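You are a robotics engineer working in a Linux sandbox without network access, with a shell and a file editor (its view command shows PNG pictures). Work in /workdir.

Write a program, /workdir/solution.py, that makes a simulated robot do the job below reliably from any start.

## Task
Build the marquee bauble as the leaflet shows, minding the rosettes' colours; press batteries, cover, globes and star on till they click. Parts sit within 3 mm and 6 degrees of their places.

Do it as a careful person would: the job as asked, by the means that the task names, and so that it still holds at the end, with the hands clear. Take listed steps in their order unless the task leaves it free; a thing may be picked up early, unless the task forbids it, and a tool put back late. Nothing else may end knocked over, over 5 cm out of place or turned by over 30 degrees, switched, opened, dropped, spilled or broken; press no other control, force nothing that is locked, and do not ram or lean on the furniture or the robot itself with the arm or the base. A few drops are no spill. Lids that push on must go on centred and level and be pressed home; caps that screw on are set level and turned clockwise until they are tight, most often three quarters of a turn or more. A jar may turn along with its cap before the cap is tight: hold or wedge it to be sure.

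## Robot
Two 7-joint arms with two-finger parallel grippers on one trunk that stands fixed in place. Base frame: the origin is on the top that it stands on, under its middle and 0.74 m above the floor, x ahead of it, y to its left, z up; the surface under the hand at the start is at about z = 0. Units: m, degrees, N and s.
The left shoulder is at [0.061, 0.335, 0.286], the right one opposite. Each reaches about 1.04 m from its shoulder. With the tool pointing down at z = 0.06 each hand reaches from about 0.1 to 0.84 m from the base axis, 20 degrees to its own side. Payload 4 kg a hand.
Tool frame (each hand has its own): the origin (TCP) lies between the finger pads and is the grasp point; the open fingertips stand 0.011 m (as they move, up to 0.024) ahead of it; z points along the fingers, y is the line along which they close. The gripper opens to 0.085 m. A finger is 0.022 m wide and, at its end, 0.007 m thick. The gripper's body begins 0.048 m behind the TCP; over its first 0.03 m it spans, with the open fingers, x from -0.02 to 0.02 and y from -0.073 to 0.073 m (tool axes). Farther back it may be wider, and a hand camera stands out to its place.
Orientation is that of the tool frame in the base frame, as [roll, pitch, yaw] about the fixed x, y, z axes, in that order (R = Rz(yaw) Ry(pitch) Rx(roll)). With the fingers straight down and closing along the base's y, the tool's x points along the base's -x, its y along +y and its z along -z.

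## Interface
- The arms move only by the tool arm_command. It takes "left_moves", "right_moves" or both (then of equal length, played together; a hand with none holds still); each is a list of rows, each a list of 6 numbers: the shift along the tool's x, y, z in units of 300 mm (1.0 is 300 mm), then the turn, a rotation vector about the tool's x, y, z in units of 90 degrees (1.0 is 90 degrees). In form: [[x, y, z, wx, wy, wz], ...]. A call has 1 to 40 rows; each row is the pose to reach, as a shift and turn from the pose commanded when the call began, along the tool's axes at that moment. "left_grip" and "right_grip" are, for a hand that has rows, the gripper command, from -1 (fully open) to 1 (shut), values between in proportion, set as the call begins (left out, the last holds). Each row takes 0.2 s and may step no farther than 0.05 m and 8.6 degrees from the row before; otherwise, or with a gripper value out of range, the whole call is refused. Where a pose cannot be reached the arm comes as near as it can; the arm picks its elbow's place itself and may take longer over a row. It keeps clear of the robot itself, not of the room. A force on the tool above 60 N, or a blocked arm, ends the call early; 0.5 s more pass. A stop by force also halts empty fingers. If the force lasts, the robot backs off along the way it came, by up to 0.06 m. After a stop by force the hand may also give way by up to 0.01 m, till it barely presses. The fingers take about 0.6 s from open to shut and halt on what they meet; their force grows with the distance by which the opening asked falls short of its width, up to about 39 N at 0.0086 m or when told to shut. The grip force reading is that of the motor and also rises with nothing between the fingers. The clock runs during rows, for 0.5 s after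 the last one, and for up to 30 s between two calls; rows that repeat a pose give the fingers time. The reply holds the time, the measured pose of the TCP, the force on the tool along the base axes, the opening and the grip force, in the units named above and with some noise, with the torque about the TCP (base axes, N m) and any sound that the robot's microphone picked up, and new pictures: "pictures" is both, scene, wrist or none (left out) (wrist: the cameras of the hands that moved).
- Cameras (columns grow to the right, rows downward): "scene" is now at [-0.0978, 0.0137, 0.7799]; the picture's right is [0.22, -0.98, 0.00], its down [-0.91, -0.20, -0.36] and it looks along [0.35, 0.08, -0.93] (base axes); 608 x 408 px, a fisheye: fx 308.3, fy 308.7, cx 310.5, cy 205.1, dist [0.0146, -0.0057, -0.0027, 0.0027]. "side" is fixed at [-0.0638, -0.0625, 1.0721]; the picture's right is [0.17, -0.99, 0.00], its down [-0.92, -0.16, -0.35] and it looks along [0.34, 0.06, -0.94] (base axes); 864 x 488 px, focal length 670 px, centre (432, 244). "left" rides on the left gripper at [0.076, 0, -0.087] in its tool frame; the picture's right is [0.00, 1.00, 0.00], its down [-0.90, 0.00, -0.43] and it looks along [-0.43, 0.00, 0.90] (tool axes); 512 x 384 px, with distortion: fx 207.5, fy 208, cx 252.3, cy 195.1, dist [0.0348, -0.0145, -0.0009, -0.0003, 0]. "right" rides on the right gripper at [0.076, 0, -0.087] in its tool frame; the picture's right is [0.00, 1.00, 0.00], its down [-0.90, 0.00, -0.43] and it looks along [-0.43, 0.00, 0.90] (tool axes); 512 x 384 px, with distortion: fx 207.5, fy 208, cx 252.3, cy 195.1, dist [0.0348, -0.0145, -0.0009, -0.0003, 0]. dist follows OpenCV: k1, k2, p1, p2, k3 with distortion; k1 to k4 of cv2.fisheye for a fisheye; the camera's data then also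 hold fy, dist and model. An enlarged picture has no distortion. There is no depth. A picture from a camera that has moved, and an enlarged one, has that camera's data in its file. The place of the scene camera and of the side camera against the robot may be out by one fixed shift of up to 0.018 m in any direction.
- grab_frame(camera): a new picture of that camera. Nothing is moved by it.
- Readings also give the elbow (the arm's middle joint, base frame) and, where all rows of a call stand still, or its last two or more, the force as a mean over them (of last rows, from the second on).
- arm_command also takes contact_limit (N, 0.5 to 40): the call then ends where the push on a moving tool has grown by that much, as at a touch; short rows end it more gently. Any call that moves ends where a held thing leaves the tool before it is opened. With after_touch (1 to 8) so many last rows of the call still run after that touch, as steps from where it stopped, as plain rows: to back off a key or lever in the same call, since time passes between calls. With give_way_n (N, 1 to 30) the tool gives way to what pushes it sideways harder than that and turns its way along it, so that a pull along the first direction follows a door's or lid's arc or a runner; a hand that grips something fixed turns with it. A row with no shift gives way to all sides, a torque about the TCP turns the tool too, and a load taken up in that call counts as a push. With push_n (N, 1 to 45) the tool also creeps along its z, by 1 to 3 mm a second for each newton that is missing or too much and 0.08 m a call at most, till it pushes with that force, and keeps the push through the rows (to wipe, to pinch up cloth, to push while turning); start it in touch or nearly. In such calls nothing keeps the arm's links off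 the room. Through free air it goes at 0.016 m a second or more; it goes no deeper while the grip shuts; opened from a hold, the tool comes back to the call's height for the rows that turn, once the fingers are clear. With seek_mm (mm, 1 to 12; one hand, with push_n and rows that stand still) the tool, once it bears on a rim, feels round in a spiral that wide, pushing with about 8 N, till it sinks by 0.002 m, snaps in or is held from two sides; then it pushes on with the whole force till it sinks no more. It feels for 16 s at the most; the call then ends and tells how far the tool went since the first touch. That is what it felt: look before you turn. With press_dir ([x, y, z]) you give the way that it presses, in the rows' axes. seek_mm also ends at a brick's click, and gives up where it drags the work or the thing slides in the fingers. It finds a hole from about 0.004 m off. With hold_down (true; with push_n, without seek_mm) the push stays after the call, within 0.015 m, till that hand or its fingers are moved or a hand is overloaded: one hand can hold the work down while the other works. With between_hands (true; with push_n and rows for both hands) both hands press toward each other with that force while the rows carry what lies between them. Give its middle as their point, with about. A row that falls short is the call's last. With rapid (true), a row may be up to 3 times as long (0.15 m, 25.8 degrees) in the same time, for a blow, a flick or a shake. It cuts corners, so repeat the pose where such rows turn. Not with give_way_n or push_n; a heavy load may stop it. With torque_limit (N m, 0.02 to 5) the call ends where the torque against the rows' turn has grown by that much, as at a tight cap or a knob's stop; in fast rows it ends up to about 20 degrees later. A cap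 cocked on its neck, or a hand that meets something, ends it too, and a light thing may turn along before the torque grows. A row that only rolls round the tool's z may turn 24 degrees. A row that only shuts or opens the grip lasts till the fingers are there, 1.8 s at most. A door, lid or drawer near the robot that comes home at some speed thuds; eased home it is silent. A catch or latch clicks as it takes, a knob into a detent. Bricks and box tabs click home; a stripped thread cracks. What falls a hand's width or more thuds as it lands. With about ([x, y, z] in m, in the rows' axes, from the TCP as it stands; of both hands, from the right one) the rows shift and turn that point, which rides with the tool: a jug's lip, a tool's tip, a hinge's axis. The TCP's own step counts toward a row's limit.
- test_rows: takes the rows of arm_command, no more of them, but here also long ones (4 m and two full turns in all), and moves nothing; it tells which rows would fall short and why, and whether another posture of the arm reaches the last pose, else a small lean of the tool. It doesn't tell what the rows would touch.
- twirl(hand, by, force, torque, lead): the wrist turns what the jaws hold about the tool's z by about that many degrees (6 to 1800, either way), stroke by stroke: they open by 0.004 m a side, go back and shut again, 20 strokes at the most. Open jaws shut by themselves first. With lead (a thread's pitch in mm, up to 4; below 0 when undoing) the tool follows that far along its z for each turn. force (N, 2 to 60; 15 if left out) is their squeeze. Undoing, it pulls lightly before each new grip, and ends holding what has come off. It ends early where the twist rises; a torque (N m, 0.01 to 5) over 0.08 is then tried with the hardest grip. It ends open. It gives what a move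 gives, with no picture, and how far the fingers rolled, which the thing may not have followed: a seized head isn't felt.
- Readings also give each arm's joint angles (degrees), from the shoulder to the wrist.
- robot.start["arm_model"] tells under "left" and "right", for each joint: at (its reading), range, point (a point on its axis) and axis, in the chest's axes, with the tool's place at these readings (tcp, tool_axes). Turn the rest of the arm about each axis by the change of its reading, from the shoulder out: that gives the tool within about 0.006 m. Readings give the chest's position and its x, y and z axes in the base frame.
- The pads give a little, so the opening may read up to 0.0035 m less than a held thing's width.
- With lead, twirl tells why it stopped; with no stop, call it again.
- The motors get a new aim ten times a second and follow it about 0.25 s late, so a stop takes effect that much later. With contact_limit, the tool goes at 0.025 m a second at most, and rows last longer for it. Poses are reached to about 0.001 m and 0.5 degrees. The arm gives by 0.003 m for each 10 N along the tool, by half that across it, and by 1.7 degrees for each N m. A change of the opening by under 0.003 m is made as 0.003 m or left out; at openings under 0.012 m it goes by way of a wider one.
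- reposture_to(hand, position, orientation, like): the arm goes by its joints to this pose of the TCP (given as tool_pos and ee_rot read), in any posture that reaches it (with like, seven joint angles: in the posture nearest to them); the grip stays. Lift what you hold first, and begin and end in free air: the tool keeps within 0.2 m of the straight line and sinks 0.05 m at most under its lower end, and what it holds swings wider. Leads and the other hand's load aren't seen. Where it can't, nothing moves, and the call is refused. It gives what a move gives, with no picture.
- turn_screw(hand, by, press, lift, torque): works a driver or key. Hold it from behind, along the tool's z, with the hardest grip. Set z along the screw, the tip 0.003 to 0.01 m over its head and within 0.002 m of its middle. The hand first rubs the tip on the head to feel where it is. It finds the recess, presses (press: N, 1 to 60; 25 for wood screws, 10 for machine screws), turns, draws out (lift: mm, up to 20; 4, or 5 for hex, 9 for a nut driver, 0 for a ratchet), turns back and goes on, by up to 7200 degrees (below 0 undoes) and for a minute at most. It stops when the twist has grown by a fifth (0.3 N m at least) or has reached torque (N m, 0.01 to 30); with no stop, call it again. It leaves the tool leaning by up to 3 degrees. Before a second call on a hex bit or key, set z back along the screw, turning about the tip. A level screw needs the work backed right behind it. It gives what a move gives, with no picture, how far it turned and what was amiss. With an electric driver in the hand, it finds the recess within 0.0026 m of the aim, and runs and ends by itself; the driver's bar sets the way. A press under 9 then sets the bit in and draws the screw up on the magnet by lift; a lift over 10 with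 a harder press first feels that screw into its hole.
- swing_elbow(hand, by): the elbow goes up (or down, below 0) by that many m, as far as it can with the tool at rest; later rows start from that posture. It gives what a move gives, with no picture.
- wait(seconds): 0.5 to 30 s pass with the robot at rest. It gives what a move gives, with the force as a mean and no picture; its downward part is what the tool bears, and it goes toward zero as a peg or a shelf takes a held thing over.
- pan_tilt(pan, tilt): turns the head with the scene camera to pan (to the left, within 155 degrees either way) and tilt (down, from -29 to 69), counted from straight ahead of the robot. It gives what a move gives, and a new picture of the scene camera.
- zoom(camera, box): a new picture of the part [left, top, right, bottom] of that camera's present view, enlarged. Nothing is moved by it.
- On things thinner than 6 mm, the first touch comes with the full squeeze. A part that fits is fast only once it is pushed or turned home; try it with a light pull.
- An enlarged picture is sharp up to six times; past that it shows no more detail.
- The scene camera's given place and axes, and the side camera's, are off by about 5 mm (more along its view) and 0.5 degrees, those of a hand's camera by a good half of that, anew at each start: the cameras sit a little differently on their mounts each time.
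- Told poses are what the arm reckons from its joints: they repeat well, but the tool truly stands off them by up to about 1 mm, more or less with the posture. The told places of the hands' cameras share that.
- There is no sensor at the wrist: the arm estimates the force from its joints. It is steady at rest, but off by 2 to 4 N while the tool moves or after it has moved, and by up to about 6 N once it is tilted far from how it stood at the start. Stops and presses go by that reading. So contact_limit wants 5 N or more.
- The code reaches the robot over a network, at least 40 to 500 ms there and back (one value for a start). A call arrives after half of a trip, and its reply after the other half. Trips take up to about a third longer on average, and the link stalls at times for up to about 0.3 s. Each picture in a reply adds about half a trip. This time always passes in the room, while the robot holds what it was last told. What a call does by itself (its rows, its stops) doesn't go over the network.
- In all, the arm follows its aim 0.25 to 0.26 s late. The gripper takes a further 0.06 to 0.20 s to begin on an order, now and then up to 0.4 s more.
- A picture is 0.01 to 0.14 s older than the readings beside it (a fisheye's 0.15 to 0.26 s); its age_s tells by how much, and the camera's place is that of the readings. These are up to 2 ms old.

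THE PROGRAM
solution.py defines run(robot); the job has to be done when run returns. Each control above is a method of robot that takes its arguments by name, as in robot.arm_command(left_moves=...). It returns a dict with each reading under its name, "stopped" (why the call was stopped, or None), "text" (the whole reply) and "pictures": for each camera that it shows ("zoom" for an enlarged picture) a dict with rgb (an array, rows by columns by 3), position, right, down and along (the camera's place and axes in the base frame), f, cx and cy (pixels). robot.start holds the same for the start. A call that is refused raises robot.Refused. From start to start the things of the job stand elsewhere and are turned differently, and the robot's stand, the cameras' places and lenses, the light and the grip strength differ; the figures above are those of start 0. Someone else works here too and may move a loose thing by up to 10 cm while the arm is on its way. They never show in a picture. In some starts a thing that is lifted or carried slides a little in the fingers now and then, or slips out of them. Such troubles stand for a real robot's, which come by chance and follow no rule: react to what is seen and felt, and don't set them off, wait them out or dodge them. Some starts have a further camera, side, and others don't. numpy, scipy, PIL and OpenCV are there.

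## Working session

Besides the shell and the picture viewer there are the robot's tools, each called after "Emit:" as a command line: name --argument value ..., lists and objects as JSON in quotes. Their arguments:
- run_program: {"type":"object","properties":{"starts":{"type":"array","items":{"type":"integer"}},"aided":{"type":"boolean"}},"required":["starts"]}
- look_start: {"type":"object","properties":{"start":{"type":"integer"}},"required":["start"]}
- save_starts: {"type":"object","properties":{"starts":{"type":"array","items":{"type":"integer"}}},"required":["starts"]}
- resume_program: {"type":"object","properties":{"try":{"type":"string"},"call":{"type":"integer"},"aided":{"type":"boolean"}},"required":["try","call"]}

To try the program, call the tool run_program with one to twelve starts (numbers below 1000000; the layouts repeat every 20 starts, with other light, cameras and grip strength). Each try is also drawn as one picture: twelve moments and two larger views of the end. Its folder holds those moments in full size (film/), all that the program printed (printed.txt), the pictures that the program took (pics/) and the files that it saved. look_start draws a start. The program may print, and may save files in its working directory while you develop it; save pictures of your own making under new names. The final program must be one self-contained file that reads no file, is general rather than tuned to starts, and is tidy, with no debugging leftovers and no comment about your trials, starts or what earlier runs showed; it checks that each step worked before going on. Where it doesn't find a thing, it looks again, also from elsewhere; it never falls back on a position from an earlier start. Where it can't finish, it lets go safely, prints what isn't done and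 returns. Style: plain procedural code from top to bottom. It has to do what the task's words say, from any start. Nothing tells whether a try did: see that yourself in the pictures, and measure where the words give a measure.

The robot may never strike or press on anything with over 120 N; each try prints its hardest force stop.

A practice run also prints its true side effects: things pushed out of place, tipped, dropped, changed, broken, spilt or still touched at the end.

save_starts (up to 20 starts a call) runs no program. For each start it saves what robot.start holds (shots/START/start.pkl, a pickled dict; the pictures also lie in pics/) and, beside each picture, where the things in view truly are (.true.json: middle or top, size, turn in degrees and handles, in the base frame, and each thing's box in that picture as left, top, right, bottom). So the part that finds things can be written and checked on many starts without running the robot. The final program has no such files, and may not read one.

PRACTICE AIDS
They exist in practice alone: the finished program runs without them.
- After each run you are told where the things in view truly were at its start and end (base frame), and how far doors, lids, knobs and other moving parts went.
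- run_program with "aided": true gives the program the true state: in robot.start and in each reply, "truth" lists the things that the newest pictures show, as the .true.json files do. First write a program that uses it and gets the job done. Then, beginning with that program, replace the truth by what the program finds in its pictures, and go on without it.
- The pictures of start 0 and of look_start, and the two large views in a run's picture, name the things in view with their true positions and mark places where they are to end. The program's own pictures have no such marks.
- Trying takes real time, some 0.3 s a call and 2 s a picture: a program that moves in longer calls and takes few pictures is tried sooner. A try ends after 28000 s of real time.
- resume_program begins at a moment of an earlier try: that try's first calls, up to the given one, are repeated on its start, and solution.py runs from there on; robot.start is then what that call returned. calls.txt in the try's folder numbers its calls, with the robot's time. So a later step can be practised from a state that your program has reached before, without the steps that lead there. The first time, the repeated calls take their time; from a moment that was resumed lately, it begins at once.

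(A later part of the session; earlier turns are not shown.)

```bash
cd /workdir; cat my/src/b_geom.py my/src/d_camera.py my/src/e_parts.py my/src/f_vision.py
```

```text
# ---------------------------------------------------------------- geometry

def unit(vector):
    return vector / np.linalg.norm(vector, axis=-1, keepdims=True)


def wrap(angle, period=360.0):
    return (angle + period / 2) % period - period / 2


def heading(vector):
    return np.degrees(np.arctan2(vector[1], vector[0]))


def level(angle):
    """The level unit vector with that heading."""
    return np.array([np.cos(np.radians(angle)), np.sin(np.radians(angle)), 0.0])


def turn(vector):
    """The rotation matrix of a rotation vector in degrees."""
    return Rotation.from_rotvec(vector, degrees=True).as_matrix()


def turn_vector(matrix):
    return Rotation.from_matrix(matrix).as_rotvec(degrees=True)


def frame(position, axes=None):
    """A pose as a 4 x 4 matrix."""
    pose = np.eye(4)
    pose[:3, 3] = position
    if axes is not None:
        pose[:3, :3] = axes
    return pose


def apply(pose, points):
    return np.asarray(points) @ pose[:3, :3].T + pose[:3, 3]


def shifted(pose, shift):
    return frame(shift) @ pose


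def spun(angle):
    """A turn about the z axis, as a pose."""
    return frame(np.zeros(3), turn(UP * angle))


def leaning(lean):
    """The rotation that tips the vertical towards the level vector lean, by its length in degrees."""
    return turn([-lean[1], lean[0], 0.0])


def lean_of(axis):
    """The lean that tips the vertical onto this axis."""
    sine = np.hypot(axis[0], axis[1])
    return axis[:2] / max(sine, 1e-9) * np.degrees(np.arctan2(sine, axis[2]))


def tool_axes(yaw, lean=(0.0, 0.0)):
    """Fingers down, the camera on the side that yaw points to, the wrist leaning towards lean."""
    return leaning(lean) @ np.column_stack([level(yaw), level(yaw - 90), -UP])


def yaw_and_lean(pose):
    lean = lean_of(-pose[:3, 2])
    return heading(leaning(lean).T @ pose[:3, 0]), lean


def wrist_of(pose):
    return pose[:3, 3] - WRIST_BEHIND_TCP * pose[:3, 2]


def fingertip(opening):
    """How far the fingertips stand ahead of the TCP."""
    return np.interp(opening, [0, 0.015, 0.027, 0.042, 0.06, 0.085], [24, 24, 23.5, 22, 19, 11]) * MM


# ---------------------------------------------------------------- pictures

def camera_axes(picture):
    left, _, right = np.linalg.svd(np.column_stack([picture["right"], picture["down"], picture["along"]]))
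    return left @ right


def plain_pixels(picture, camera_pose, points):
    """Where points lie in a camera's plain picture, well enough to aim a zoom."""
    x, y, z = apply(np.linalg.inv(camera_pose), points).T
    radius = np.maximum(np.hypot(x, y), 1e-9)
    angle = np.arctan2(radius, z)
    bent = angle if picture.get("model") == "fisheye" else np.tan(np.minimum(angle, 1.2))
    return picture["f"] * np.column_stack([x, y]) * (bent / radius)[:, None] + [picture["cx"], picture["cy"]]


def zoom_on(robot, camera, points, margin):
    """An enlarged picture that shows these points with a margin around them."""
    plain = plains[camera]
    if camera in HANDS:
        camera_pose = measured(camera) @ frame(CAMERA_IN_TOOL, CAMERA_AXES_IN_TOOL)
    else:
        camera_pose = frame(plain["position"], camera_axes(plain))
    points = np.atleast_2d(points)
    pixels = plain_pixels(plain, camera_pose, points)
    size = np.array(plain["rgb"].shape[1::-1], float)
    half = np.ptp(pixels, axis=0) / 2 + plain["f"] * margin / np.linalg.norm(points.mean(0) - camera_pose[:3, 3])
    shape = size if camera in HANDS else np.full(2, size[0])
    half = np.minimum(shape * max(np.max(half / shape), 1 / 12), size / 2)
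    middle = np.clip((pixels.min(0) + pixels.max(0)) / 2, half, size - half)
    box = [int(round(value)) for value in np.concatenate([middle - half, middle + half])]
    picture = heed(robot.zoom(camera=camera, box=box))["pictures"]["zoom"]
    if camera not in HANDS:
        return dict(picture, camera=camera, tool=np.eye(4), blinds=[])
    fingers = [apply(measured(camera), corners) for corners in finger_blocks(opening(camera))]
    return dict(picture, camera=camera, tool=measured(camera), blinds=fingers)


def turn_head(robot, pan, tilt):
    plains["scene"] = heed(robot.pan_tilt(pan=pan, tilt=tilt))["pictures"]["scene"]


def looking_at(point, distance, yaw, lean=(0.0, 0.0)):
    """The tool's pose that has the point in the middle of its camera's picture."""
    axes = tool_axes(yaw, lean)
    return frame(point - axes @ (CAMERA_IN_TOOL + distance * CAMERA_AXES_IN_TOOL[:, 2]), axes)


# ---------------------------------------------------------------- shapes

def prism(corners, bottom, top):
    """The corners of an upright prism, from millimetres."""
    return np.array([[x, y, z] for x, y in corners for z in (bottom, top)]) * MM


def cylinder(radius, bottom, top, middle=(0.0, 0.0)):
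    angles = np.linspace(0, 2 * np.pi, 32 + int(radius), endpoint=False)
    return prism(radius * np.column_stack([np.cos(angles), np.sin(angles)]) + middle, bottom, top)


def block(xs, ys, bottom, top):
    return prism([(x, y) for x in xs for y in ys], bottom, top)


def ball(radius):
    heights = np.linspace(-1, 1, 1500)
    angles = np.arange(len(heights)) * np.pi * (3 - np.sqrt(5))
    rings = np.sqrt(1 - heights ** 2)
    return radius * MM * np.column_stack([rings * np.cos(angles), rings * np.sin(angles), heights])


def disc(radius, height, middle=(0.0, 0.0)):
    return cylinder(radius, height - 0.05, height, middle)


def star_point(angle, tip, notch):
    corners = [tip * level(angle), notch * level(angle + 36), np.zeros(3), notch * level(angle - 36)]
    return prism([corner[:2] for corner in corners], -0.7, 0)


# What sets a piece off from its surroundings: weights of its shares of red, green and blue, and of its brightness.
# Where a tint has two sets of weights, either may show the edge.
TINTS = {"red": [(1, -1, 0, 0)], "green": [(-1, 1, 0, 0)], "blue": [(-1, 0, 1, 0)], "gold": [(0, 1.5, -1.5, 0)],
         "wood": [(0.7, 0.7, -1.4, 0)], "light": [(0, 0, 0, 0.4)], "dark": [(0, 0, 0, -0.4)],
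         "glitter": [(0, 1.2, -1.2, 0), (0, 0, 0, 0.5)], "white": [(0, 0, 0, 1.2), (0, 0, 0, -1.2)]}

# The tray's frame: on the table under its middle, x towards the battery box. Sizes are in millimetres.
POST_ANGLES = (30, -30, -90, -150, 150, 90)
POSTS = [60 * level(angle)[:2] for angle in POST_ANGLES]
BOX_AHEAD = 126.8
BOX_SIDES = ((BOX_AHEAD - 34, BOX_AHEAD + 34), (-31, 31))

# Each thing as convex pieces in its own frame. Later pieces hide earlier ones; those without a tint only hide.
SHAPES = {
    "tray": [("gold", block(*BOX_SIDES, 6.3, 33)), ("red", cylinder(96.1, 6, 29.1)),
             ("gold", block(*BOX_SIDES, 31, 33))],
    "posts": [piece for post in POSTS for piece in
              (("light", disc(10.4, 18, post)), (None, cylinder(6.6, 18, 33, post)), ("gold", disc(2.2, 34, post)))],
    "battery": [("blue", cylinder(7.15, -24.2, 24.2)[:, [2, 0, 1]])],
    "cover": [("gold", block((-34, 34), (-28.4, 28.4), -2.5, 0)), ("gold", block((-19, 19), (-7, 7), 0, 10))],
    "insert": [("light", disc(91, 0))] + [("dark", disc(6.85, 0, post)) for post in POSTS]
              + [("wood", cylinder(8.75, 0, 17))],
    "red rosette": [("red", cylinder(20, -2, 2))],
    "green rosette": [("green", cylinder(19.85, -2, 2))],
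    "gold rosette": [("gold", cylinder(20, -2, 2))],
    "globe": [("white", ball(13.5)), ("white", cylinder(9.05, -19.5, -9))],
    "star": [("glitter", star_point(angle, 24.9, 13.6)) for angle in range(0, 360, 72)],
}

# How a thing lies about: its usual height, its tilt, and the turn after which it looks the same (0: any turn).
RESTS = {"tray": (0, 0, 360), "battery": (13.2, 0, 180), "cover": (14, 0, 180), "insert": (13, 0, 60),
         "red rosette": (15.5, 0, 0), "green rosette": (15.5, 0, 0), "gold rosette": (15.5, 0, 0),
         "globe": (19.5, 82, 360), "star": (20, 0, 72)}

# How far off a rough pose may be: along x, y and z in millimetres, and about them in degrees.
SLACK = {name: (9, 9, 4, 3, 3, 20) for name in RESTS}
SLACK |= {"tray": (9, 9, 0.01, 0.01, 0.01, 9), "insert": (9, 9, 9, 9, 9, 20), "globe": (9, 9, 4, 6, 6, 20)}
LENS_SLACK = (3, 3, 4, 0.4, 0.4, 0.4)

# Shares of red, green and blue in a thing's colour, and the half axes of an oval on it that shows the colour.
COLOURS = {"battery": (0.2, 0.36, 0.44), "cover": (0.46, 0.37, 0.17), "star": (0.46, 0.36, 0.18),
           "red rosette": (0.58, 0.21, 0.21), "green rosette": (0.26, 0.44, 0.3), "gold rosette": (0.48, 0.36, 0.16),
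           "globe": (0.35, 0.335, 0.315), "insert": (0.35, 0.335, 0.315)}
INSIDE = {"battery": (21, 5, 0), "cover": (18, 15, 0), "star": (9, 9, 0), "red rosette": (14, 14, 0),
          "green rosette": (14, 14, 0), "gold rosette": (14, 14, 0), "insert": (35, 35, 0)}

# What stands around the tray, in its frame: the mat, the leaflet that leans back from its foot, and the wall.
MAT = block((-119, 179), (-401, 401), 0, 6)
LEAFLET_AHEAD, LEAFLET_HALF, LEAFLET_TOP, LEAFLET_SLOPE = 198, 215, 260, 0.577
LEAFLET_LINES = (-201, -67, 67, 201)
WALL_AHEAD = 390


def finger_blocks(width):
    """The fingers' rough shape in the tool frame."""
    inner, tip = width / 2 / MM, fingertip(width) / MM
    return [block((-half, half), (side * inner, side * (inner + thick)), tip - back, tip - front)
            for side in (-1, 1) for half, thick, front, back in ((11, 7, 0, 10), (11, 13, 10, 42), (19, 30, 42, 72))]


def hand_blocks(width):
    """The rough shape of the fingers, the gripper's body, the wrist and the camera."""
    half = 40 + 0.4 * width / MM
    return finger_blocks(width) + [block((-22, 22), (-half, half), -80, -46), block((-46, 46), (-46, 46), -320, -80),
                                   block((50, 110), (-28, 28), -128, -72)]


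def tray_solids():
    """The tray's floor, posts and rim and the box's walls, as convex pieces."""
    (near, far), (right, left) = BOX_SIDES
    rim = [prism([radius * level(angle + side)[:2] for radius in (93, 96.5) for side in (0, 15)], 6, 29)
           for angle in range(0, 360, 15)]
    walls = [block(xs, (right, left), 6, 33) for xs in ((near, near + 3.5), (far - 3.5, far))]
    walls += [block((near, far), ys, 6, 33) for ys in ((right, right + 3.5), (left - 3.5, left))]
    posts = [cylinder(radius, 9, top, post) for post in POSTS for radius, top in ((10.4, 18), (6.3, 34))]
    return [cylinder(96, 6, 9), cylinder(12, 9, 18), block(*BOX_SIDES, 6, 20)] + rim + walls + posts


GLOBE_LENGTH = 33.0

# How each thing is held: the point between the pads, the width there, how much less the jaws are asked for,
# how far the fingertips may reach past the point, the sides for the camera, and how far the tool may lean.
ROUND = range(0, 360, 15)
GRIPS = {"battery": ((0, 0, 0), 14.3, 9, (3.5,), (0, 180), 15),
         "cover": ((0, 0, 6), 14.1, 9, (3.5,), (0, 180), 10),
         "insert": ((0, 0, 11), 17.6, 9, (7,), ROUND, 15),
         "globe": ((0, 0, 0), 27, 4, (6.5, 4.5), ROUND, 30),
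         "star": ((3.2, 0, -2.75), 43.4, 5, (5.5, 4), (90, 270), 35)}
GRIPS |= {name: ((0, 0, 0), 40, 3, (3.2, 1.2), ROUND, 15) for name in SHAPES if "rosette" in name}

# How each thing goes in: its height when it rests in its seat, how far above that it begins to mate,
# how high over its origin it is pressed (None: it only lies there), and the turn after which it fits as well.
SEATS = {"battery": (29.5, 5, 7.2, 360), "cover": (35.5, 4, 10, 180), "insert": (21, 16, None, 180),
         "globe": (47, 6, 13.5, 15), "star": (46, 6, 0, 72)}
SEATS |= {name: (23, 13, None, 15) for name in SHAPES if "rosette" in name}


# ---------------------------------------------------------------- fitting shapes to pictures

def nudged(pose, change, axes=np.eye(3)):
    """The pose shifted (mm) and turned (degrees) about its own origin, along the given axes."""
    return frame(pose[:3, 3] + axes @ change[:3] * MM, turn(axes @ change[3:]) @ pose[:3, :3])


def eye(picture, change=None):
    """The true pose of a picture's camera."""
    change = lens.get(picture["camera"], np.zeros(6)) if change is None else change
    return nudged(frame(picture["position"], camera_axes(picture)), change, picture["tool"][:3, :3])


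def project(picture, camera_pose, points):
    local = (points - camera_pose[:3, 3]) @ camera_pose[:3, :3]
    return picture["f"] * local[..., :2] / np.maximum(local[..., 2:], 0.01) + [picture["cx"], picture["cy"]]


def on_plane(picture, camera_pose, pixels, height):
    rays = np.insert((pixels - [picture["cx"], picture["cy"]]) / picture["f"], 2, 1.0, axis=-1) @ camera_pose[:3, :3].T
    return camera_pose[:3, 3] + rays * (height - camera_pose[2, 3]) / rays[..., 2:]


def tinted(picture, weights):
    """How strongly each pixel answers to a tint's weights."""
    if weights not in picture:
        rgb = cv2.GaussianBlur(picture["rgb"].astype(np.float32), (0, 0), 0.8) + 12
        total = rgb.sum(axis=2)
        picture[weights] = 0.25 * np.tanh(rgb @ np.float32(weights[:3]) / total / 0.25) + weights[3] * np.log(total)
    return picture[weights]


def sample(image, pixels):
    return map_coordinates(image, [pixels[..., 1], pixels[..., 0]], order=1, mode="nearest")


def hull_of(pixels):
    """The outline of a convex piece: its corners' numbers, the corners, and the sides' lengths and outward normals."""
    order = cv2.convexHull(pixels.astype(np.float32), returnPoints=False)[:, 0]
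    sides = np.roll(pixels[order], -1, axis=0) - pixels[order]
    lengths = np.maximum(np.linalg.norm(sides, axis=1), 1e-9)
    return order, pixels[order], lengths, sides[:, ::-1] * [1, -1] / lengths[:, None]


def within(hull, pixels, margin=0.0):
    _, corners, _, normals = hull
    return (pixels @ normals.T - (corners * normals).sum(axis=1)).max(axis=1) < margin


def outline(picture, shape, pose, clipped=True):
    """Points along the shape's visible outline: in its own frame, their normals in the picture, and their tints."""
    camera_pose = eye(picture)
    scale = picture["f"] * MM / np.linalg.norm(pose[:3, 3] - camera_pose[:3, 3])
    hulls = [hull_of(project(picture, camera_pose, apply(pose, corners))) for _, corners in shape]
    blinds = [hull_of(project(picture, camera_pose, corners)) for corners in picture["blinds"] if clipped]
    found = []
    for number, ((tint, corners), (order, _, lengths, normals)) in enumerate(zip(shape, hulls)):
        marks = np.append(0.0, np.cumsum(lengths))
        places = np.arange(0.5, marks[-1], max(2.0, 1.2 * scale))
        points = np.column_stack([np.interp(places, marks, row) for row in corners[np.append(order, order[0])].T])
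        normals = normals[np.searchsorted(marks, places) - 1]
        pixels = project(picture, camera_pose, apply(pose, points))
        shown = np.full(len(points), tint is not None)
        for other, hull in enumerate(hulls):
            if other > number or (other < number and shape[other][0] == tint):
                shown &= ~within(hull, pixels + 0.7 * scale * normals)
        for hull in blinds:
            shown &= ~within(hull, pixels, 1.5 * scale)
        if clipped:
            shown &= np.all((pixels > 3) & (pixels < np.array(picture["rgb"].shape[1::-1]) - 4), axis=1)
        found.append((points[shown], normals[shown], np.full(shown.sum(), str(tint))))
    return [np.concatenate(column) for column in zip(*found)] + [scale]


def edges(picture, shape, pose, span):
    """Seeks the edge within span millimetres of each outline point."""
    points, normals, tints, scale = outline(picture, shape, pose)
    pixels = project(picture, eye(picture), apply(pose, points))
    reach = int(max(span * scale, 2.0)) + 2
    steps = np.arange(-reach, reach + 1.0)
    offsets, strengths = np.zeros(len(points)), np.zeros(len(points))
    for tint in np.unique(tints):
        chosen = tints == tint
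        across = pixels[chosen, None] + steps[:, None] * normals[chosen, None]
        along = normals[chosen, None, ::-1] * [1, -1]
        profiles = np.mean([[sample(tinted(picture, weights), across + side * along) for weights in TINTS[tint]]
                            for side in (-1.5, 0, 1.5)], axis=0)
        fall = (profiles[..., :-2] - profiles[..., 2:]).max(axis=0)
        before, here, after = fall[:, :-2], fall[:, 1:-1], fall[:, 2:]
        merit = np.where((here >= before) & (here > after), here, 0) * np.exp(-(steps[2:-2] / reach) ** 2)
        best = np.arange(len(merit)), merit.argmax(axis=1)
        bend = np.minimum(before[best] - 2 * here[best] + after[best], -1e-9)
        offsets[chosen] = steps[2:-2][best[1]] + np.clip((before[best] - after[best]) / (2 * bend), -0.5, 0.5)
        strengths[chosen] = merit[best]
    return {"points": points, "normals": normals, "pixels": pixels + offsets[:, None] * normals, "scale": scale,
            "offsets": offsets, "weights": np.clip(strengths / 0.03, 0, 1)}


def misfit(change, pictures, found, start, slack, axes, span):
    """What fit makes small: the edges' distances from the outline, and the change against its slack."""
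    pose, gaps = nudged(start, change[:6], axes), []
    for picture, edge in zip(pictures, found):
        camera_pose = eye(picture, change[6:] if len(change) > 6 else None)
        gap = ((project(picture, camera_pose, apply(pose, edge["points"])) - edge["pixels"]) * edge["normals"]).sum(1)
        soft = max(span / 4, 0.5 / edge["scale"])
        gap = soft * np.sign(gap) * np.sqrt(np.log1p((gap / edge["scale"] / soft) ** 2))
        gaps.append(min(2.5 * edge["scale"], 12.0) * gap * np.sqrt(edge["weights"] / max(len(gap), 40)))
    return np.concatenate(gaps + [np.arcsinh(change / slack)])


def agreement(picture, shape, pose):
    """The share of the shape's outline that the picture bears out."""
    edge = edges(picture, shape, pose, 2.5)
    whole = len(outline(picture, shape, pose, clipped=False)[0])
    near = np.abs(edge["offsets"]) < 0.5 * edge["scale"] + 0.6
    return (near * edge["weights"]).sum() / max(len(near), 0.3 * whole, 1)


def fit(pictures, shape, start, slack, axes=np.eye(3), spans=(4, 2.5, 1.5, 0.8, 0.8)):
    """The pose near start that fits the pictures best, and how well. slack tells how far it may be expected to
    shift and turn along the axes; with six more values, the camera's correction is found as well."""
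    change, pose = np.append(np.zeros(6), lens.get(pictures[0]["camera"], np.zeros(6)))[:len(slack)], start
    for span in spans:
        found = [edges(picture, shape, pose, span) for picture in pictures]
        change = least_squares(misfit, change, method="lm", xtol=1e-4,
                               args=(pictures, found, start, np.array(slack, float), axes, span)).x
        pose = nudged(start, change[:6], axes)
        if len(change) > 6:
            lens[pictures[0]["camera"]] = change[6:]
    return pose, np.mean([agreement(picture, shape, pose) for picture in pictures])
```

```bash
cd /workdir; cat my/src/g_search.py my/src/h_plan.py; cat my/dev.py my/lib.py my/odd.py my/sh.py my/lg.sh my/ed.py my/mk.sh
```

```text
# ---------------------------------------------------------------- finding things in a picture

def size_of(name):
    return max(np.linalg.norm(corners, axis=1).max() for _, corners in SHAPES[name])


def resting(name, point, yaw):
    return frame(point, turn(UP * yaw) @ turn([0, RESTS[name][1], 0]))


def facing(vectors, tint):
    """Edge directions as complex numbers; for the tint "white", both ways of an edge are the same."""
    return vectors * np.exp(1j * np.angle(vectors)) if tint == "white" else vectors


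def hunches(picture, name, middle, reach, variant):
    """Rough poses within reach of the middle where the picture's edges resemble the thing's outline."""
    camera_pose, shape, cell = eye(picture), SHAPES[name], min(size_of(name) / 15, 5 * MM)
    distance = np.linalg.norm(middle - camera_pose[:3, 3])
    half, rim = int(min(reach, distance / 8) / cell) + 1, int(1.8 * size_of(name) / cell)
    steps = np.arange(-half - rim, half + rim + 1) * cell
    grid = np.stack(np.meshgrid(steps, steps, [0.0], indexing="ij"), axis=-1)[:, :, 0]
    blur = 0.7 * cell * picture["f"] / distance
    images = {tint: cv2.GaussianBlur(tinted(picture, TINTS[tint][variant]), (0, 0), blur) for tint, _ in shape}
    count, found = int(reach / (2 * half * cell) + 0.45), []
    for offset in np.ndindex(2 * count + 1, 2 * count + 1):
        centre = middle + np.append(np.array(offset) - count, 0) * 2 * half * cell
        pixels = project(picture, camera_pose, centre + grid)
        shown = np.all((pixels > 1) & (pixels < np.array(picture["rgb"].shape[1::-1]) - 2), axis=-1)
        if not shown[rim:-rim, rim:-rim].any():
            continue
        spectra = {}
        for tint, image in images.items():
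            rise_x, rise_y = np.gradient(sample(image, pixels))
            slope = -(rise_x + 1j * rise_y) * shown
            spectra[tint] = np.fft.fft2(facing(slope, tint) / (np.abs(slope) + 0.012))
        yaws, scores = np.arange(0, max(RESTS[name][2], 1), 12), []
        for yaw in yaws:
            pose = resting(name, centre, yaw)
            points, normals, tints, _ = outline(picture, shape, pose, clipped=False)
            marks = project(picture, camera_pose, apply(pose, points))
            here, on = (on_plane(picture, camera_pose, marks + part * normals[:, ::-1] * [1, -1], centre[2]) - centre
                        for part in (0, 1))
            outward = unit(on - here) @ [-1j, 1, 0]
            cells = np.round(here[:, :2] / cell).astype(int)
            total = 0
            for tint, spectrum in spectra.items():
                pattern = np.zeros(spectrum.shape, complex)
                np.add.at(pattern, tuple(cells[tints == tint].T), facing(outward[tints == tint], tint))
                total = total + spectrum * np.conj(np.fft.fft2(pattern))
            scores.append(np.fft.ifft2(total).real / len(points))
        best = np.max(scores, axis=0)
        peaks = (best == maximum_filter(best, 9)) & (best > 0.22)
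        for row, column in np.argwhere(peaks[rim:-rim, rim:-rim]) + rim:
            yaw = yaws[np.argmax(np.array(scores)[:, row, column])]
            found.append((best[row, column], resting(name, centre + grid[row, column], yaw)))
    return found


def looks_like(picture, name, pose):
    """Whether what lies inside the outline has the thing's colour, and for a globe its smooth brightness."""
    ring = np.array([level(angle) for angle in range(0, 360, 10)])
    if name == "globe":
        inside = apply(pose, UP * 4 * MM) + 6.5 * MM * ring @ eye(picture)[:3, :3].T
    else:
        inside = apply(pose, ring * INSIDE[name] * MM)
    pixels = project(picture, eye(picture), inside)
    rgb = np.column_stack([sample(picture["rgb"][..., number], pixels) + 12.0 for number in range(3)])
    total = rgb.sum(axis=1)
    glare = (rgb[:, 0] > 255) & (name == "star")
    gap = np.percentile(np.abs(rgb / total[:, None] - COLOURS[name]).max(axis=1) * ~glare, 70)
    if name != "globe":
        return gap < 0.11
    rough = np.median(np.abs(np.log(total / (np.roll(total, 2) + np.roll(total, -2)) * 2)))
    bright = np.median(total) / np.percentile(picture["rgb"][::8, ::8].sum(axis=2) + 36, 80)
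    return gap < 0.05 and rough < 0.025 and bright > 0.68


def out_of_question(picture, name, point):
    """Whether what shows at this point is the leaflet, an arm, or a thing that has been built in already."""
    camera = eye(picture)[:3, 3]
    near, far = apply(np.linalg.inv(site["leaflet"]), [camera, point]) / MM
    before, behind = (x - LEAFLET_AHEAD - LEAFLET_SLOPE * z for x, _, z in (near, far))
    _, y, z = near + (far - near) * before / (before - behind)
    if behind > before and z > 0 and abs(y) < LEAFLET_HALF + 10:
        return True
    others = [((site["tray"] @ seat)[:3, 3], 0.012) for other, seat in placed if other == name]
    if name == "globe" and picture["camera"] == "scene":
        others += [(place, ARM_RADIUS) for hand in HANDS for end in (SHOULDER[hand] * [1, 1, 0], latest[hand + "_elbow"])
                   for place in np.linspace(SHOULDER[hand], end, 12)]
    return any(np.linalg.norm(np.cross(place - camera, unit(point - camera))) < radius for place, radius in others)


def sightings(picture, name, middle, reach, most):
    """The likeliest poses of such things in the picture, each with a score and the agreement of its outline."""
    found, variants = [], range(2 if name == "star" else 1)
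    rough = [entry for variant in variants for entry in hunches(picture, name, middle, reach, variant)]
    for score, pose in sorted(rough, key=lambda entry: -entry[0]):
        if len(found) == most:
            break
        if name == "tray" or (looks_like(picture, name, pose) and not out_of_question(picture, name, pose[:3, 3])):
            spans = (8, 5, 3, 1.5, 1) if size_of(name) > 0.04 else (4, 2.5, 1.5, 1)
            pose, quality = fit([picture], SHAPES[name], pose, SLACK[name], spans=spans)
            found.append((score * quality, quality, pose))
    return sorted(found, key=lambda entry: -entry[0])


# ---------------------------------------------------------------- planning

def obstacles():
    """What stands around, as upright prisms: outline, top, middle and radius."""
    things = [(name, site["tray"] @ seat) for name, seat in placed]
    things += [(name, pose) for name in loose for score, pose in loose[name] if score > SURE_SCORE]
    pieces = [apply(site["mat"], MAT)] + [apply(site["tray"], corners) for corners in tray_solids()] + bumps
    pieces += [apply(pose, corners) for name, pose in things for _, corners in SHAPES[name]]
    middles = [corners[:, :2].mean(axis=0) for corners in pieces]
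    return [(hull_of(corners[:, :2]), corners[:, 2].max(), middle, np.linalg.norm(corners[:, :2] - middle, axis=1).max())
            for corners, middle in zip(pieces, middles)]


@functools.cache
def hand_points(width):
    grids = []
    for corners in hand_blocks(width):
        ranges = zip(corners.min(axis=0), corners.max(axis=0))
        grids.append(np.meshgrid(*[np.linspace(low, high, int(min((high - low) / 0.007, 7)) + 2) for low, high in ranges]))
    return np.concatenate([np.stack(grid, axis=-1).reshape(-1, 3) for grid in grids])


def clearance(pose, width, around):
    """The hand's least gap to anything, in millimetres, up to ROOMY. Heights are known well, so they count fourfold."""
    points = apply(pose, hand_points(width))
    x, y, z = apply(np.linalg.inv(site["leaflet"]), points).T / MM
    leaflet = np.max([0.87 * (LEAFLET_AHEAD + LEAFLET_SLOPE * z - x), np.abs(y) - LEAFLET_HALF, z - LEAFLET_TOP], axis=0)
    gap = min(ROOMY, 4 * z.min(), leaflet.min() - 5, WALL_AHEAD - x.max() - 5)
    points = points[z < 70]
    for (_, corners, _, normals), top, middle, radius in around:
        near = points[(points[:, 2] < top + ROOMY * MM / 4) & (np.hypot(*(points[:, :2] - middle).T) < radius + ROOMY * MM)]
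        if len(near):
            aside = (near[:, :2] @ normals.T - (corners * normals).sum(axis=1)).max(axis=1)
            gap = min(gap, np.maximum(aside, 4 * (near[:, 2] - top)).min() / MM)
    return gap


def effort(hand, pose):
    """The cost of taking this hand to the pose: a wrist near its stop or folded back, much turning, a long way."""
    lean, angle = lean_of(-pose[:3, 2]), twist(hand, pose)
    turning = abs(angle - twist(hand, aim[hand])) + np.linalg.norm(lean - lean_of(-aim[hand][:3, 2]))
    folded = lean @ unit((SHOULDER[hand] - pose[:3, 3])[:2])
    return (max(0.0, abs(angle) - 135) / 2 + max(0.0, folded - 10) / 2 + turning / 60 + min(turning, 20) / 10
            + 10 * np.linalg.norm((pose - aim[hand])[:3, 3]) + 80 * max(0.0, -SIDE[hand] * pose[1, 3] - 0.1))


def ranked(options, least):
    """The options (cost, hand, pose, width, ...) that are within reach and clear of things, the best first."""
    around = obstacles()
    queue = [(cost + effort(hand, pose), number, False)
             for number, (cost, hand, pose, *_) in enumerate(options) if within_reach(hand, pose)]
    heapq.heapify(queue)
    while queue:
        cost, number, rated = heapq.heappop(queue)
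        if rated:
            yield options[number]
        elif (gap := clearance(*options[number][2:4], around)) > least:
            heapq.heappush(queue, (cost + ROOMY - gap, number, True))


def among(hand, pose, known):
    """Whether much the same pose of this hand is in the list."""
    return any(hand == other and np.abs((pose - one) * [1, 1, 1, 6]).max() < 0.2 for other, one in known)


def choose(robot, options, least=4.0):
    """The best of the options that the arm can get to, if need be from its usual posture; or None."""
    for afresh in (False, True):
        refused = []
        for option in itertools.islice(ranked(options, least), 300):
            _, hand, pose, *_ = option
            if among(hand, pose, refused + shunned):
                continue
            make_room(robot, hand)
            if afresh and hand not in dict(refused):
                park(robot, hand, afresh)
            if can_follow(robot, hand, route(hand, raised(pose)) + [pose]):
                return option
            refused.append((hand, pose))
        if not refused:
            break
    return None


def tilt_of(pose):
    return np.linalg.norm(lean_of(pose[:3, 2]))


def lies_flat(name, pose):
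    return name == "globe" and tilt_of(pose) > 25


def rolled_upright(pose, up):
    """The pose rolled about its x axis till its z axis is as near to up as it gets."""
    side = unit(np.cross(up, pose[:3, 0]))
    return frame(pose[:3, 3], np.column_stack([pose[:3, 0], side, np.cross(pose[:3, 0], side)]))


def ways_to_hold_lying(pose):
    """For a globe on its side: best from its crown, so that it can be stood up; else anyhow, also end to end."""
    crown, middle = heading(pose[:3, 2]), pose[:3, 3]
    for side, spin, roll in itertools.product((0, 180, 20, -20, 160, 200), (0, -6, 6, -12, 12), range(-45, 36, 4)):
        lean = tilt_of(pose) + roll
        cost = abs(lean - 52) / 3 if side == 0 and lean <= STANDING_LEAN else 40 + abs(roll) / 3 + abs(wrap(side, 180)) / 2
        axes = turn(pose[:3, 2] * spin) @ tool_axes(crown + side) @ turn([0, roll, 0])
        yield cost + abs(spin) / 2, axes, middle, GRIPS["globe"][1]
    for side, roll in itertools.product((90, 270, 75, 105, 255, 285), range(-45, 46, 5)):
        axes = tool_axes(crown + side) @ turn([0, roll, 0])
        yield 48 + abs(roll) / 3 + abs(wrap(side - 90, 180)) / 2, axes, middle - 0.0035 * level(crown), GLOBE_LENGTH + 1


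def ways_to_hold(name, pose):
    """Costs, the tool's axes, and the points and widths at which the thing can be taken."""
    point, width, _, _, sides, most = GRIPS[name]
    spins = (0, -5, 5, -10, 10) if name == "battery" else (0,)
    copies = range(0, 360, 72) if name == "star" else (0,)
    if name == "battery":
        pose = rolled_upright(pose, UP)
    elif sides is ROUND:
        pose = frame(pose[:3, 3], leaning(lean_of(pose[:3, 2])))
    for copy, side, spin, roll in itertools.product(copies, sides, spins, range(-most, most + 1, 5)):
        base = pose @ spun(copy)
        axes = base[:3, :3] @ turn([spin, 0, 0]) @ tool_axes(side) @ turn([0, roll, 0])
        yield abs(roll) + abs(spin) / 2, axes, apply(base, np.array(point) * MM), width


def plan_grasp(robot, name, pose):
    """The hand, the tool's pose and the opening with which to take the thing, and its width there; or None."""
    ways, depths = ways_to_hold_lying(pose) if lies_flat(name, pose) else ways_to_hold(name, pose), GRIPS[name][3]
    options = []
    for (cost, axes, point, width), depth in itertools.product(ways, depths):
        tool = frame(point - (fingertip(width * MM) - depth * MM) * axes[:, 2], axes)
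        options += [(cost + 2 * (depths[0] - depth) + (14 - room) / 2, hand, tool, (width + room) * MM, width)
                    for hand in HANDS for room in (14, 7)]
    best = choose(robot, options, least=1.0) or choose(robot, options, least=-4.0)
    return best and best[1:]


# ======== development logging (not part of the final program)
import pickle as _pk, time as _tm, traceback as _tb
_log=open('log.txt','w'); _P=[]; _J=[]; _F=[]; _depth=[0]; _n=[0]
np.set_printoptions(precision=1,suppress=True,linewidth=200)
def L(*a): print(f"[{_n[0]} t{latest.get('time_s',0):.0f}]"+' '*_depth[0],*a,file=_log,flush=True)
def _ps(p):
    y,l=(heading(p[:3,0]),lean_of(p[:3,2])) if p[2,2]>-0.25 else yaw_and_lean(p)
    return f"{p[:3,3]/MM}y{y:.1f}l{l}"
def _s(x):
    if isinstance(x,np.ndarray): return _ps(x) if x.shape==(4,4) else str(x/MM)
    if isinstance(x,dict): return f"pic{x.get('id')}"
    if isinstance(x,(tuple,list)): return '('+','.join(_s(v) for v in x[:5])+')'
    if isinstance(x,float): return f'{x:.3g}'
    return str(x)
def _wrap(name,show=True,enter=False,after=None):
    f=globals()[name]
    def g(*a,**k):
        args=' '.join(_s(v) for v in a if not isinstance(v,_Robot)) if show else ''
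        if enter: L(name,args); _depth[0]+=1
        t=_tm.process_time(); r=f(*a,**k); t=_tm.process_time()-t
        if enter: _depth[0]-=1
        if not (enter and r is None and name not in('close_in',)): L(name,'' if enter else args,'->',_s(r),after(*a) if after else '',f'cpu{t:.0f}' if t>2 and not enter else '')
        return r
    globals()[name]=g
class _Robot:
    def __init__(s,r): s.r=r; s.truth=None; s.start=r.start; s.Refused=r.Refused
    def __getattr__(s,k):
        def g(**a):
            _n[0]+=1; r=getattr(s.r,k)(**a)
            h='left' if 'left_moves' in a else 'right'
            if k=='test_rows' and 'fall short' in r['text']: L('  ~test_rows:',re.sub(r'would fall short: row[ ,0-9]*','',r['text'])[:90].replace('\n',' '))
            if k=='reposture_to': L('  ~reposture')
            heard=re.search(r'heard:.*',r.get('text',''))
            if k=='arm_command' and (heard or 'push_n' in a or (r['stopped'] and 'contact_limit' not in a)):
                L('  ~',{x:a[x] for x in a if x in('push_n','seek_mm')},np.array(r[h+'_tool_pos'])/MM,'F',np.array(r[h+'_ft_force']),heard and heard.group(0)[:40],(r['stopped'] or '')[:70],r['text'][:330].replace('\n',' ') if 'seek_mm' in a else '')
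            if 'left_joint angles' in r: _J.append((_n[0],k,a,{x:r[x] for x in r if x not in('pictures','truth','text')}))
            if 'truth' in r and k=='zoom': s.truth=r['truth']
            return r
        return g
_z=zoom_on
def zoom_on(robot,*a):
    p=_z(robot,*a); p['id']=_n[0]; q={k:v for k,v in p.items() if k!='rgb'}; q['jpg']=cv2.imencode('.webp',p['rgb'],[cv2.IMWRITE_WEBP_QUALITY,97])[1]; q['lens']=dict(lens); q['truth']=getattr(robot,'truth',None); _P.append(q); return p
_f=fit
def fit(pics,shape,start,slack,*a,**k):
    r=_f(pics,shape,start,slack,*a,**k)
    if pics[-1]['camera'] in HANDS: _F.append(([p['id'] for p in pics],next((n for n in SHAPES if SHAPES[n] is shape),None) or shape,start,slack,r[0],r[1]))
    return r
def _st(robot,hand,*a): return f"at {_ps(measured(hand))} F{np.array(latest[hand+'_ft_force'])} o{opening(hand)/MM:.1f} q7 {latest[hand+'_joint angles'][6]:.0f}"
for _k in ('build_in','pick_up','stand_up','put_down','lose','set_in','press','survey','sweep'): _wrap(_k,show=_k not in('survey',),enter=True)
_wrap('calibrate',after=lambda r,h:f"{_ps(site['tray'])} {lens.get(h)} q{_F[-1][-1]:.2f}")
_wrap('plan_grasp',show=False); _wrap('inspect',show=False); _wrap('refit',show=False,after=lambda p,*a:_s(p)); _wrap('sight_seat',show=False,after=lambda *a:f'{_ps(site["tray"])} q{max(f[-1] for f in _F[-9:] if f[0]==_F[-1][0]):.2f} pic{_F[-1][0]}')
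_wrap('sight_held',after=lambda r:f"q{max(f[-1] for f in _F[-16:] if f[0]==_F[-1][0]):.2f} n{sum(f[0]==_F[-1][0] for f in _F[-16:])} in {held['pose'][:3,3]/MM} now {_ps(measured(held['hand'])@held['pose'])}")
_wrap('feel',show=False,after=lambda r,h,g,*a:f"{h[0]} err{(measured(h)-g)[:2,3]/MM} "+_st(r,h)); _wrap('seen_in',show=False,after=lambda r,h,n,s:'goal '+_ps(site['tray']@s)); _wrap('read_direction',show=False,after=lambda *a:_ps(measured(held['hand'])@held['pose']))
_wrap('sight_posts',show=False,after=lambda *a:_ps(site['tray'])+f' q{_F[-1][-1]:.2f}'); _wrap('leaflet_pose',show=False); _wrap('find_tray',show=False,after=lambda *a:_ps(site['tray']))
_wrap('set_grip',show=False,after=lambda r,h,w:f"ask {w/MM:.1f} o{opening(h)/MM:.1f} f{latest[h+'_grasp_force']}")
_tr=travel
def travel(robot,hand,goal,*a):
    r=_tr(robot,hand,goal,*a)
    if not r: L('TRAVEL FAILED',hand,_ps(goal),_st(robot,hand))
    return r
_run=run
def run(robot):
    try: _run(_Robot(robot))
    except Exception: L(_tb.format_exc()); print(_tb.format_exc()[-600:])
    print(f"t={latest['time_s']:.0f} calls={_n[0]} pics={len(_P)} cpu={_tm.process_time():.0f}")
    _pk.dump(dict(pics=_P,fits=_F,calls=_J,model=robot.start.get('arm_model'),site=site,placed=placed),open('dev.pkl','wb'))
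import glob, pickle, sys
for _f in sorted(glob.glob('/workdir/my/src/*.py')): exec(compile(open(_f).read(),_f,'exec'))
np.set_printoptions(precision=2,suppress=True,linewidth=170)
S=[0,2,4,5,7,10,12,15,16,17]
def data(s):
    D=pickle.load(open(f'/workdir/runs/009_start{s}/data.pkl','rb'))
    for p in D.values():
        if isinstance(p,dict) and 'camera' in p:
            if p['camera'] in HANDS: p['blinds']=[apply(p['tool'],c) for c in finger_blocks(p['opening'])]
            else: p['blinds']=[]; p['tool']=np.eye(4)
    return D
def draw(p,shape,pose,im=None,k=1,span=2.5):
    if im is None: im=cv2.resize(p['rgb'],None,fx=k,fy=k,interpolation=cv2.INTER_CUBIC)
    e=edges(p,shape,pose,span); px=project(p,eye(p),apply(pose,e['points']))
    for q,o,w in zip(px,e['offsets'],e['weights']):
        ok=abs(o)<max(.5*e['scale'],1) and w>.5
        cv2.circle(im,tuple(np.int32(((q+.5)*k-.5)*16)),14,(0,255,255) if ok else (255,0,255),-1,16,4)
    return im
def sheet(ims,n,out='/workdir/my/t1.png',sc=1):
    ims=[cv2.resize(i,None,fx=sc,fy=sc,interpolation=cv2.INTER_AREA) if sc!=1 else i for i in ims]
    h=max(i.shape[0] for i in ims); w=max(i.shape[1] for i in ims)
    ims=[np.pad(i,((0,h-i.shape[0]),(0,w-i.shape[1]),(0,0))) for i in ims]
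    while len(ims)%n: ims.append(ims[0]*0)
    cv2.imwrite(out,np.vstack([np.hstack(ims[i:i+n]) for i in range(0,len(ims),n)])[...,::-1])
def label(im,t): cv2.putText(im,t,(3,14),0,0.5,(255,60,0),1,16); return im
def shape_fit(items,make,p0,free=(9,9,9,.01,.01,9),rounds=3,zfix=False):
    """items: (pictures,pose). Alternating joint fit of shape parameters via per-item Schur elimination."""
    p=np.array(p0,float); poses=[i[1] for i in items]
    for r in range(rounds):
        H=np.eye(len(p))*1e-3; g=np.zeros(len(p))
        for n,(pics,start) in enumerate(items):
            sh=make(p); poses[n],q=fit(pics,sh,start,free,spans=(3,1.5,.8))
            J=[];R=[]
            for pic in pics:
                e=edges(pic,sh,poses[n],.8); cam=eye(pic); px=project(pic,cam,apply(poses[n],e['points'])); w=np.sqrt(e['weights']/(1+(e['offsets']/e['scale']/.25)**2)/max(40,len(px)))*25
                cols=[]
                for k in range(6):
                    d=np.zeros(6); d[k]=.01; cols.append(((project(pic,cam,apply(nudged(poses[n],d),e['points']))-px)*e['normals']).sum(1)/.01)
                def sd(sh):
                    hs=[hull_of(project(pic,cam,apply(poses[n],c))) for _,c in sh]
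                    return np.array([(px@h[3].T-(h[1]*h[3]).sum(1)).max(1) for h in hs])
                s0=sd(sh); own=np.abs(s0).argmin(0); ar=np.arange(len(px))
                for k in range(len(p)):
                    d=p.copy(); d[k]+=.05; cols.append(-(sd(make(d))[own,ar]-s0[own,ar])/.05)
                J.append(np.array(cols).T/e['scale']*w[:,None]); R.append(e['offsets']/e['scale']*w)
            J=np.vstack(J);R=np.concatenate(R); A=J.T@J; b=J.T@R
            A[:6,:6]+=np.diag(1/np.array(free,float)**2)
            d=np.r_[(poses[n]-start)[:3,3]/MM,turn_vector(poses[n][:3,:3]@start[:3,:3].T)]; b[:6]-=d/np.array(free,float)**2
            K=A[6:,:6]@np.linalg.inv(A[:6,:6]); H+=A[6:,6:]-K@A[:6,6:]; g+=b[6:]-K@b[:6]
        p+=np.linalg.solve(H,g); print(' params',p,'+-',np.sqrt(np.diag(np.linalg.inv(H))))
    return p,poses
_R={}
def load(run):
    if run not in _R:
        D=pickle.load(open(f'/workdir/runs/{run}/dev.pkl','rb')); D['by']={p['id']:p for p in D['pics']}; _R[run]=D
    return _R[run]
def pic(run,i):
    D=load(run); p=D['by'][i]
    if 'rgb' not in p: p['rgb']=cv2.imdecode(p['jpg'],1)
    lens.clear(); lens.update(p['lens']); return p
def show(run,i,best=True,sc=1):
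    p=pic(run,i); im=p['rgb'].copy(); fs=[f for f in load(run)['fits'] if f[0][-1]==i]; t=f'{run[-2:]}:{i}'
    if fs and best:
        f=max(fs,key=lambda f:f[-1]); draw(p,SHAPES[f[1]] if isinstance(f[1],str) else f[1],f[4],im); t+=f' q{f[-1]:.2f}'
    if sc!=1: im=cv2.resize(im,None,fx=sc,fy=sc,interpolation=cv2.INTER_AREA)
    return label(im,t)
# odd.py RUN : one line per start with what was out of the ordinary
import re,glob,sys
for f in sorted(glob.glob(f'/workdir/runs/{sys.argv[1]}_start*/log.txt')):
    out=[];name='';L=open(f).read().split('\n')
    for l in L:
        n=re.match(r'\[(\d+)',l); n=n.group(1) if n else '?'
        m=re.search(r'build_in (\w+( rosette)?) \[',l)
        if m: name=m.group(1)[:3]
        for pat,t in (('lose','LOSE'),('TRAVEL FAILED','TF'),(r'pick_up +-> False','pF'),(r'set_in +-> False','SF'),(r'press +-> False','PRF'),(r'sweep \(','SWEEP'),('seek_mm','seek'),(r"'push_n': 8}",'push'),(r'(seen|lies)_in +-> (None|False)','unseen'),(r'sight_seat +-> False','noseat'),(r'sight_held +-> None','noheld'),('passed its limit','LIMIT'),('Traceback','CRASH'),('left the tool|leaves the tool|slip','SLIP'),('~reposture','rp')):
            if re.search(pat,l): out.append(f'{name}{n}:{t}')
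        m=re.search(r'sight_held +-> pic\d+ q(\S+) n(\d+)',l)
        if m and (float(m.group(1))<0.7): out.append(f'{name}{n}:heldq{m.group(1)}')
    print(f.split('/')[3][9:],' '.join(out))
from lib import *
# sh.py cols scale run:id,id run:id ...
ims=[show(a.split(':')[0],int(i.rstrip('r')),not i.endswith('r'),float(sys.argv[2])) for a in sys.argv[3:] for i in a.split(':')[1].split(',')]
sheet(ims,int(sys.argv[1]))
# lg.sh run fromcall tocall
awk -v a=$2 -v b=$3 '{n=substr($1,2)+0; if ($1 ~ /^\[/) k=n; if (k>=a && k<=b) print}' /workdir/runs/$1/log.txt | grep -v -E "set_grip|pick_up  -> True|set_in  -> True|build_in  -> True|press  -> True|inspect  -> \(|refit.*,0\.[0-5][0-9]*\) " | sed -E 's/ +/ /g; s/\[ /[/g; s/ \]/]/g; s/ t[0-9]+\]/]/' | cut -c1-${4:-140}
import re,os
os.chdir('/workdir/my/src')
def sub(f,a,b,n=1):
    s=open(f).read(); assert s.count(a)>=1,(f,a); open(f,'w').write(s.replace(a,b) if n==0 else s.replace(a,b,n))
def func(f,name,new):
    s=open(f).read(); m=re.search(r'^def '+name+r'\(.*?(?=^\n\n|\Z)',s,re.S|re.M); assert m,name
    open(f,'w').write(s[:m.start()]+new.strip('\n')+'\n'+s[m.end():] if new else s[:m.start()]+s[m.end()+2:])
cd /workdir; cat my/src/*.py > solution.py; [ "$1" = final ] || cat my/dev.py $1 >> solution.py; python3 -c "import solution" ; rm -f log.txt; wc -l solution.py
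```

```bash
cd /workdir; grep -h -E "left the tool|leaves the tool" runs/01[67]_start*/log.txt | cut -c1-220; grep -l -E "left the tool" runs/01[67]_start*/log.txt; python3 my/odd.py 016; echo; python3 my/odd.py 017
```

```text
[312 t474]     ~ {} [ 432.1 -240.3  124.3] F [0.4 0.8 1.4] heard: thud stopped in row 3 (right hand): the held thing left the tool; the comma
[748 t1091]      ~ {} [ 364.5 -152.4  124.3] F [0.2 2.1 1.4] heard: thud stopped in row 9 (right hand): the held thing left the tool; the comma
[652 t748]     ~ {} [ 290.1 -147.2   57.3] F [-1.4  0.2  0.8] None stopped in row 3 (right hand): the held thing left the tool; the comma
[334 t481]     ~ {} [ 400.8 -141.   124.5] F [-0.1  0.6  1.4] None stopped in row 5 (right hand): the held thing left the tool; the comma 
[82 t128]     ~ {} [442.4  84.1 125.1] F [-0.1  1.4  0.1] heard: thud stopped in row 7 (left hand): the held thing left the tool; the comman 
[45 t73]     ~ {} [384.2 119.8 124.3] F [-0.3  1.3  0. ] None stopped in row 4 (left hand): the held thing left the tool; the comman 
runs/016_start1/log.txt
runs/016_start10/log.txt
runs/017_start29/log.txt
runs/017_start34/log.txt
runs/017_start37/log.txt
0 glo409:rp glo685:pF glo707:rp glo709:rp glo752:rp glo754:rp glo775:pF glo781:pF glo790:pF glo799:pF
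1 gol215:rp gol312:SLIP gol315:LOSE gol316:SF gol319:pF glo748:SLIP glo749:LOSE sta847:heldq0.63 sta858:heldq0.67 sta869:heldq0.66 sta889:SF
10 glo652:SLIP glo714:rp
11 glo622:SF glo749:unseen glo749:SF
15 glo728:pF
18 glo677:LIMIT glo685:pF glo696:rp
3 cov143:PRF cov143:SF cov145:pF cov151:pF cov151:pF cov155:pF cov160:pF cov160:pF cov165:pF cov165:SWEEP cov205:pF cov209:pF cov214:pF cov214:pF cov219:pF cov219:pF
4 gol217:rp
6 red262:heldq0.67 red397:SF red422:LOSE red423:SF red426:pF red435:pF red435:SWEEP red480:pF red489:pF
7 sta762:heldq0.63
8 glo668:pF glo674:pF glo680:pF glo702:rp glo704:rp glo746:rp glo748:rp glo769:pF sta911:noseat sta917:noseat sta922:SF sta927:pF sta936:pF sta943:pF sta948:pF sta953:pF sta953:SWEEP sta999:pF sta1004:pF sta1013:pF sta1019:pF sta1024:pF
9 cov143:PRF cov143:SF cov146:pF cov152:pF cov152:pF cov157:pF cov161:pF cov161:pF cov166:pF cov166:SWEEP cov206:pF cov210:pF cov210:pF

22 glo544:pF glo616:rp glo658:pF glo666:pF glo675:pF glo696:rp glo698:rp glo740:rp glo742:rp glo763:pF glo770:pF glo800:rp glo802:rp glo850:rp glo852:rp glo876:pF glo947:noseat
23 cov144:PRF cov144:SF
24 glo685:seek
26 glo606:seek glo669:seek sta791:seek
28 bat98:PRF bat98:SF bat98:pF bat105:pF bat116:pF bat121:pF bat126:pF bat131:pF bat136:pF bat136:SWEEP bat176:pF bat181:pF bat186:pF bat191:pF bat196:pF bat201:pF bat206:pF bat211:pF
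29 red334:SLIP red337:LOSE red338:SF red341:pF glo495:rp glo627:PRF glo627:SF glo690:pF glo754:pF glo754:pF glo762:pF glo770:pF glo793:rp glo795:rp glo836:rp glo838:rp glo859:pF glo865:pF sta1040:seek
32 
33 glo559:seek
34 bat82:SLIP bat85:LOSE bat86:SF bat86:pF bat92:pF bat103:pF glo439:seek glo788:PRF glo788:SF
36 sta777:pF sta777:pF sta786:pF sta792:pF sta792:pF sta792:pF sta792:SWEEP sta839:pF sta844:pF sta850:pF sta855:pF sta855:pF sta864:pF sta870:pF sta870:pF
37 bat45:SLIP bat48:LOSE bat49:SF bat49:pF bat90:pF bat101:pF bat106:pF glo480:seek glo636:heldq0.62 glo686:seek
39 gol223:rp glo711:seek glo716:unseen glo716:SF sta782:seek
```

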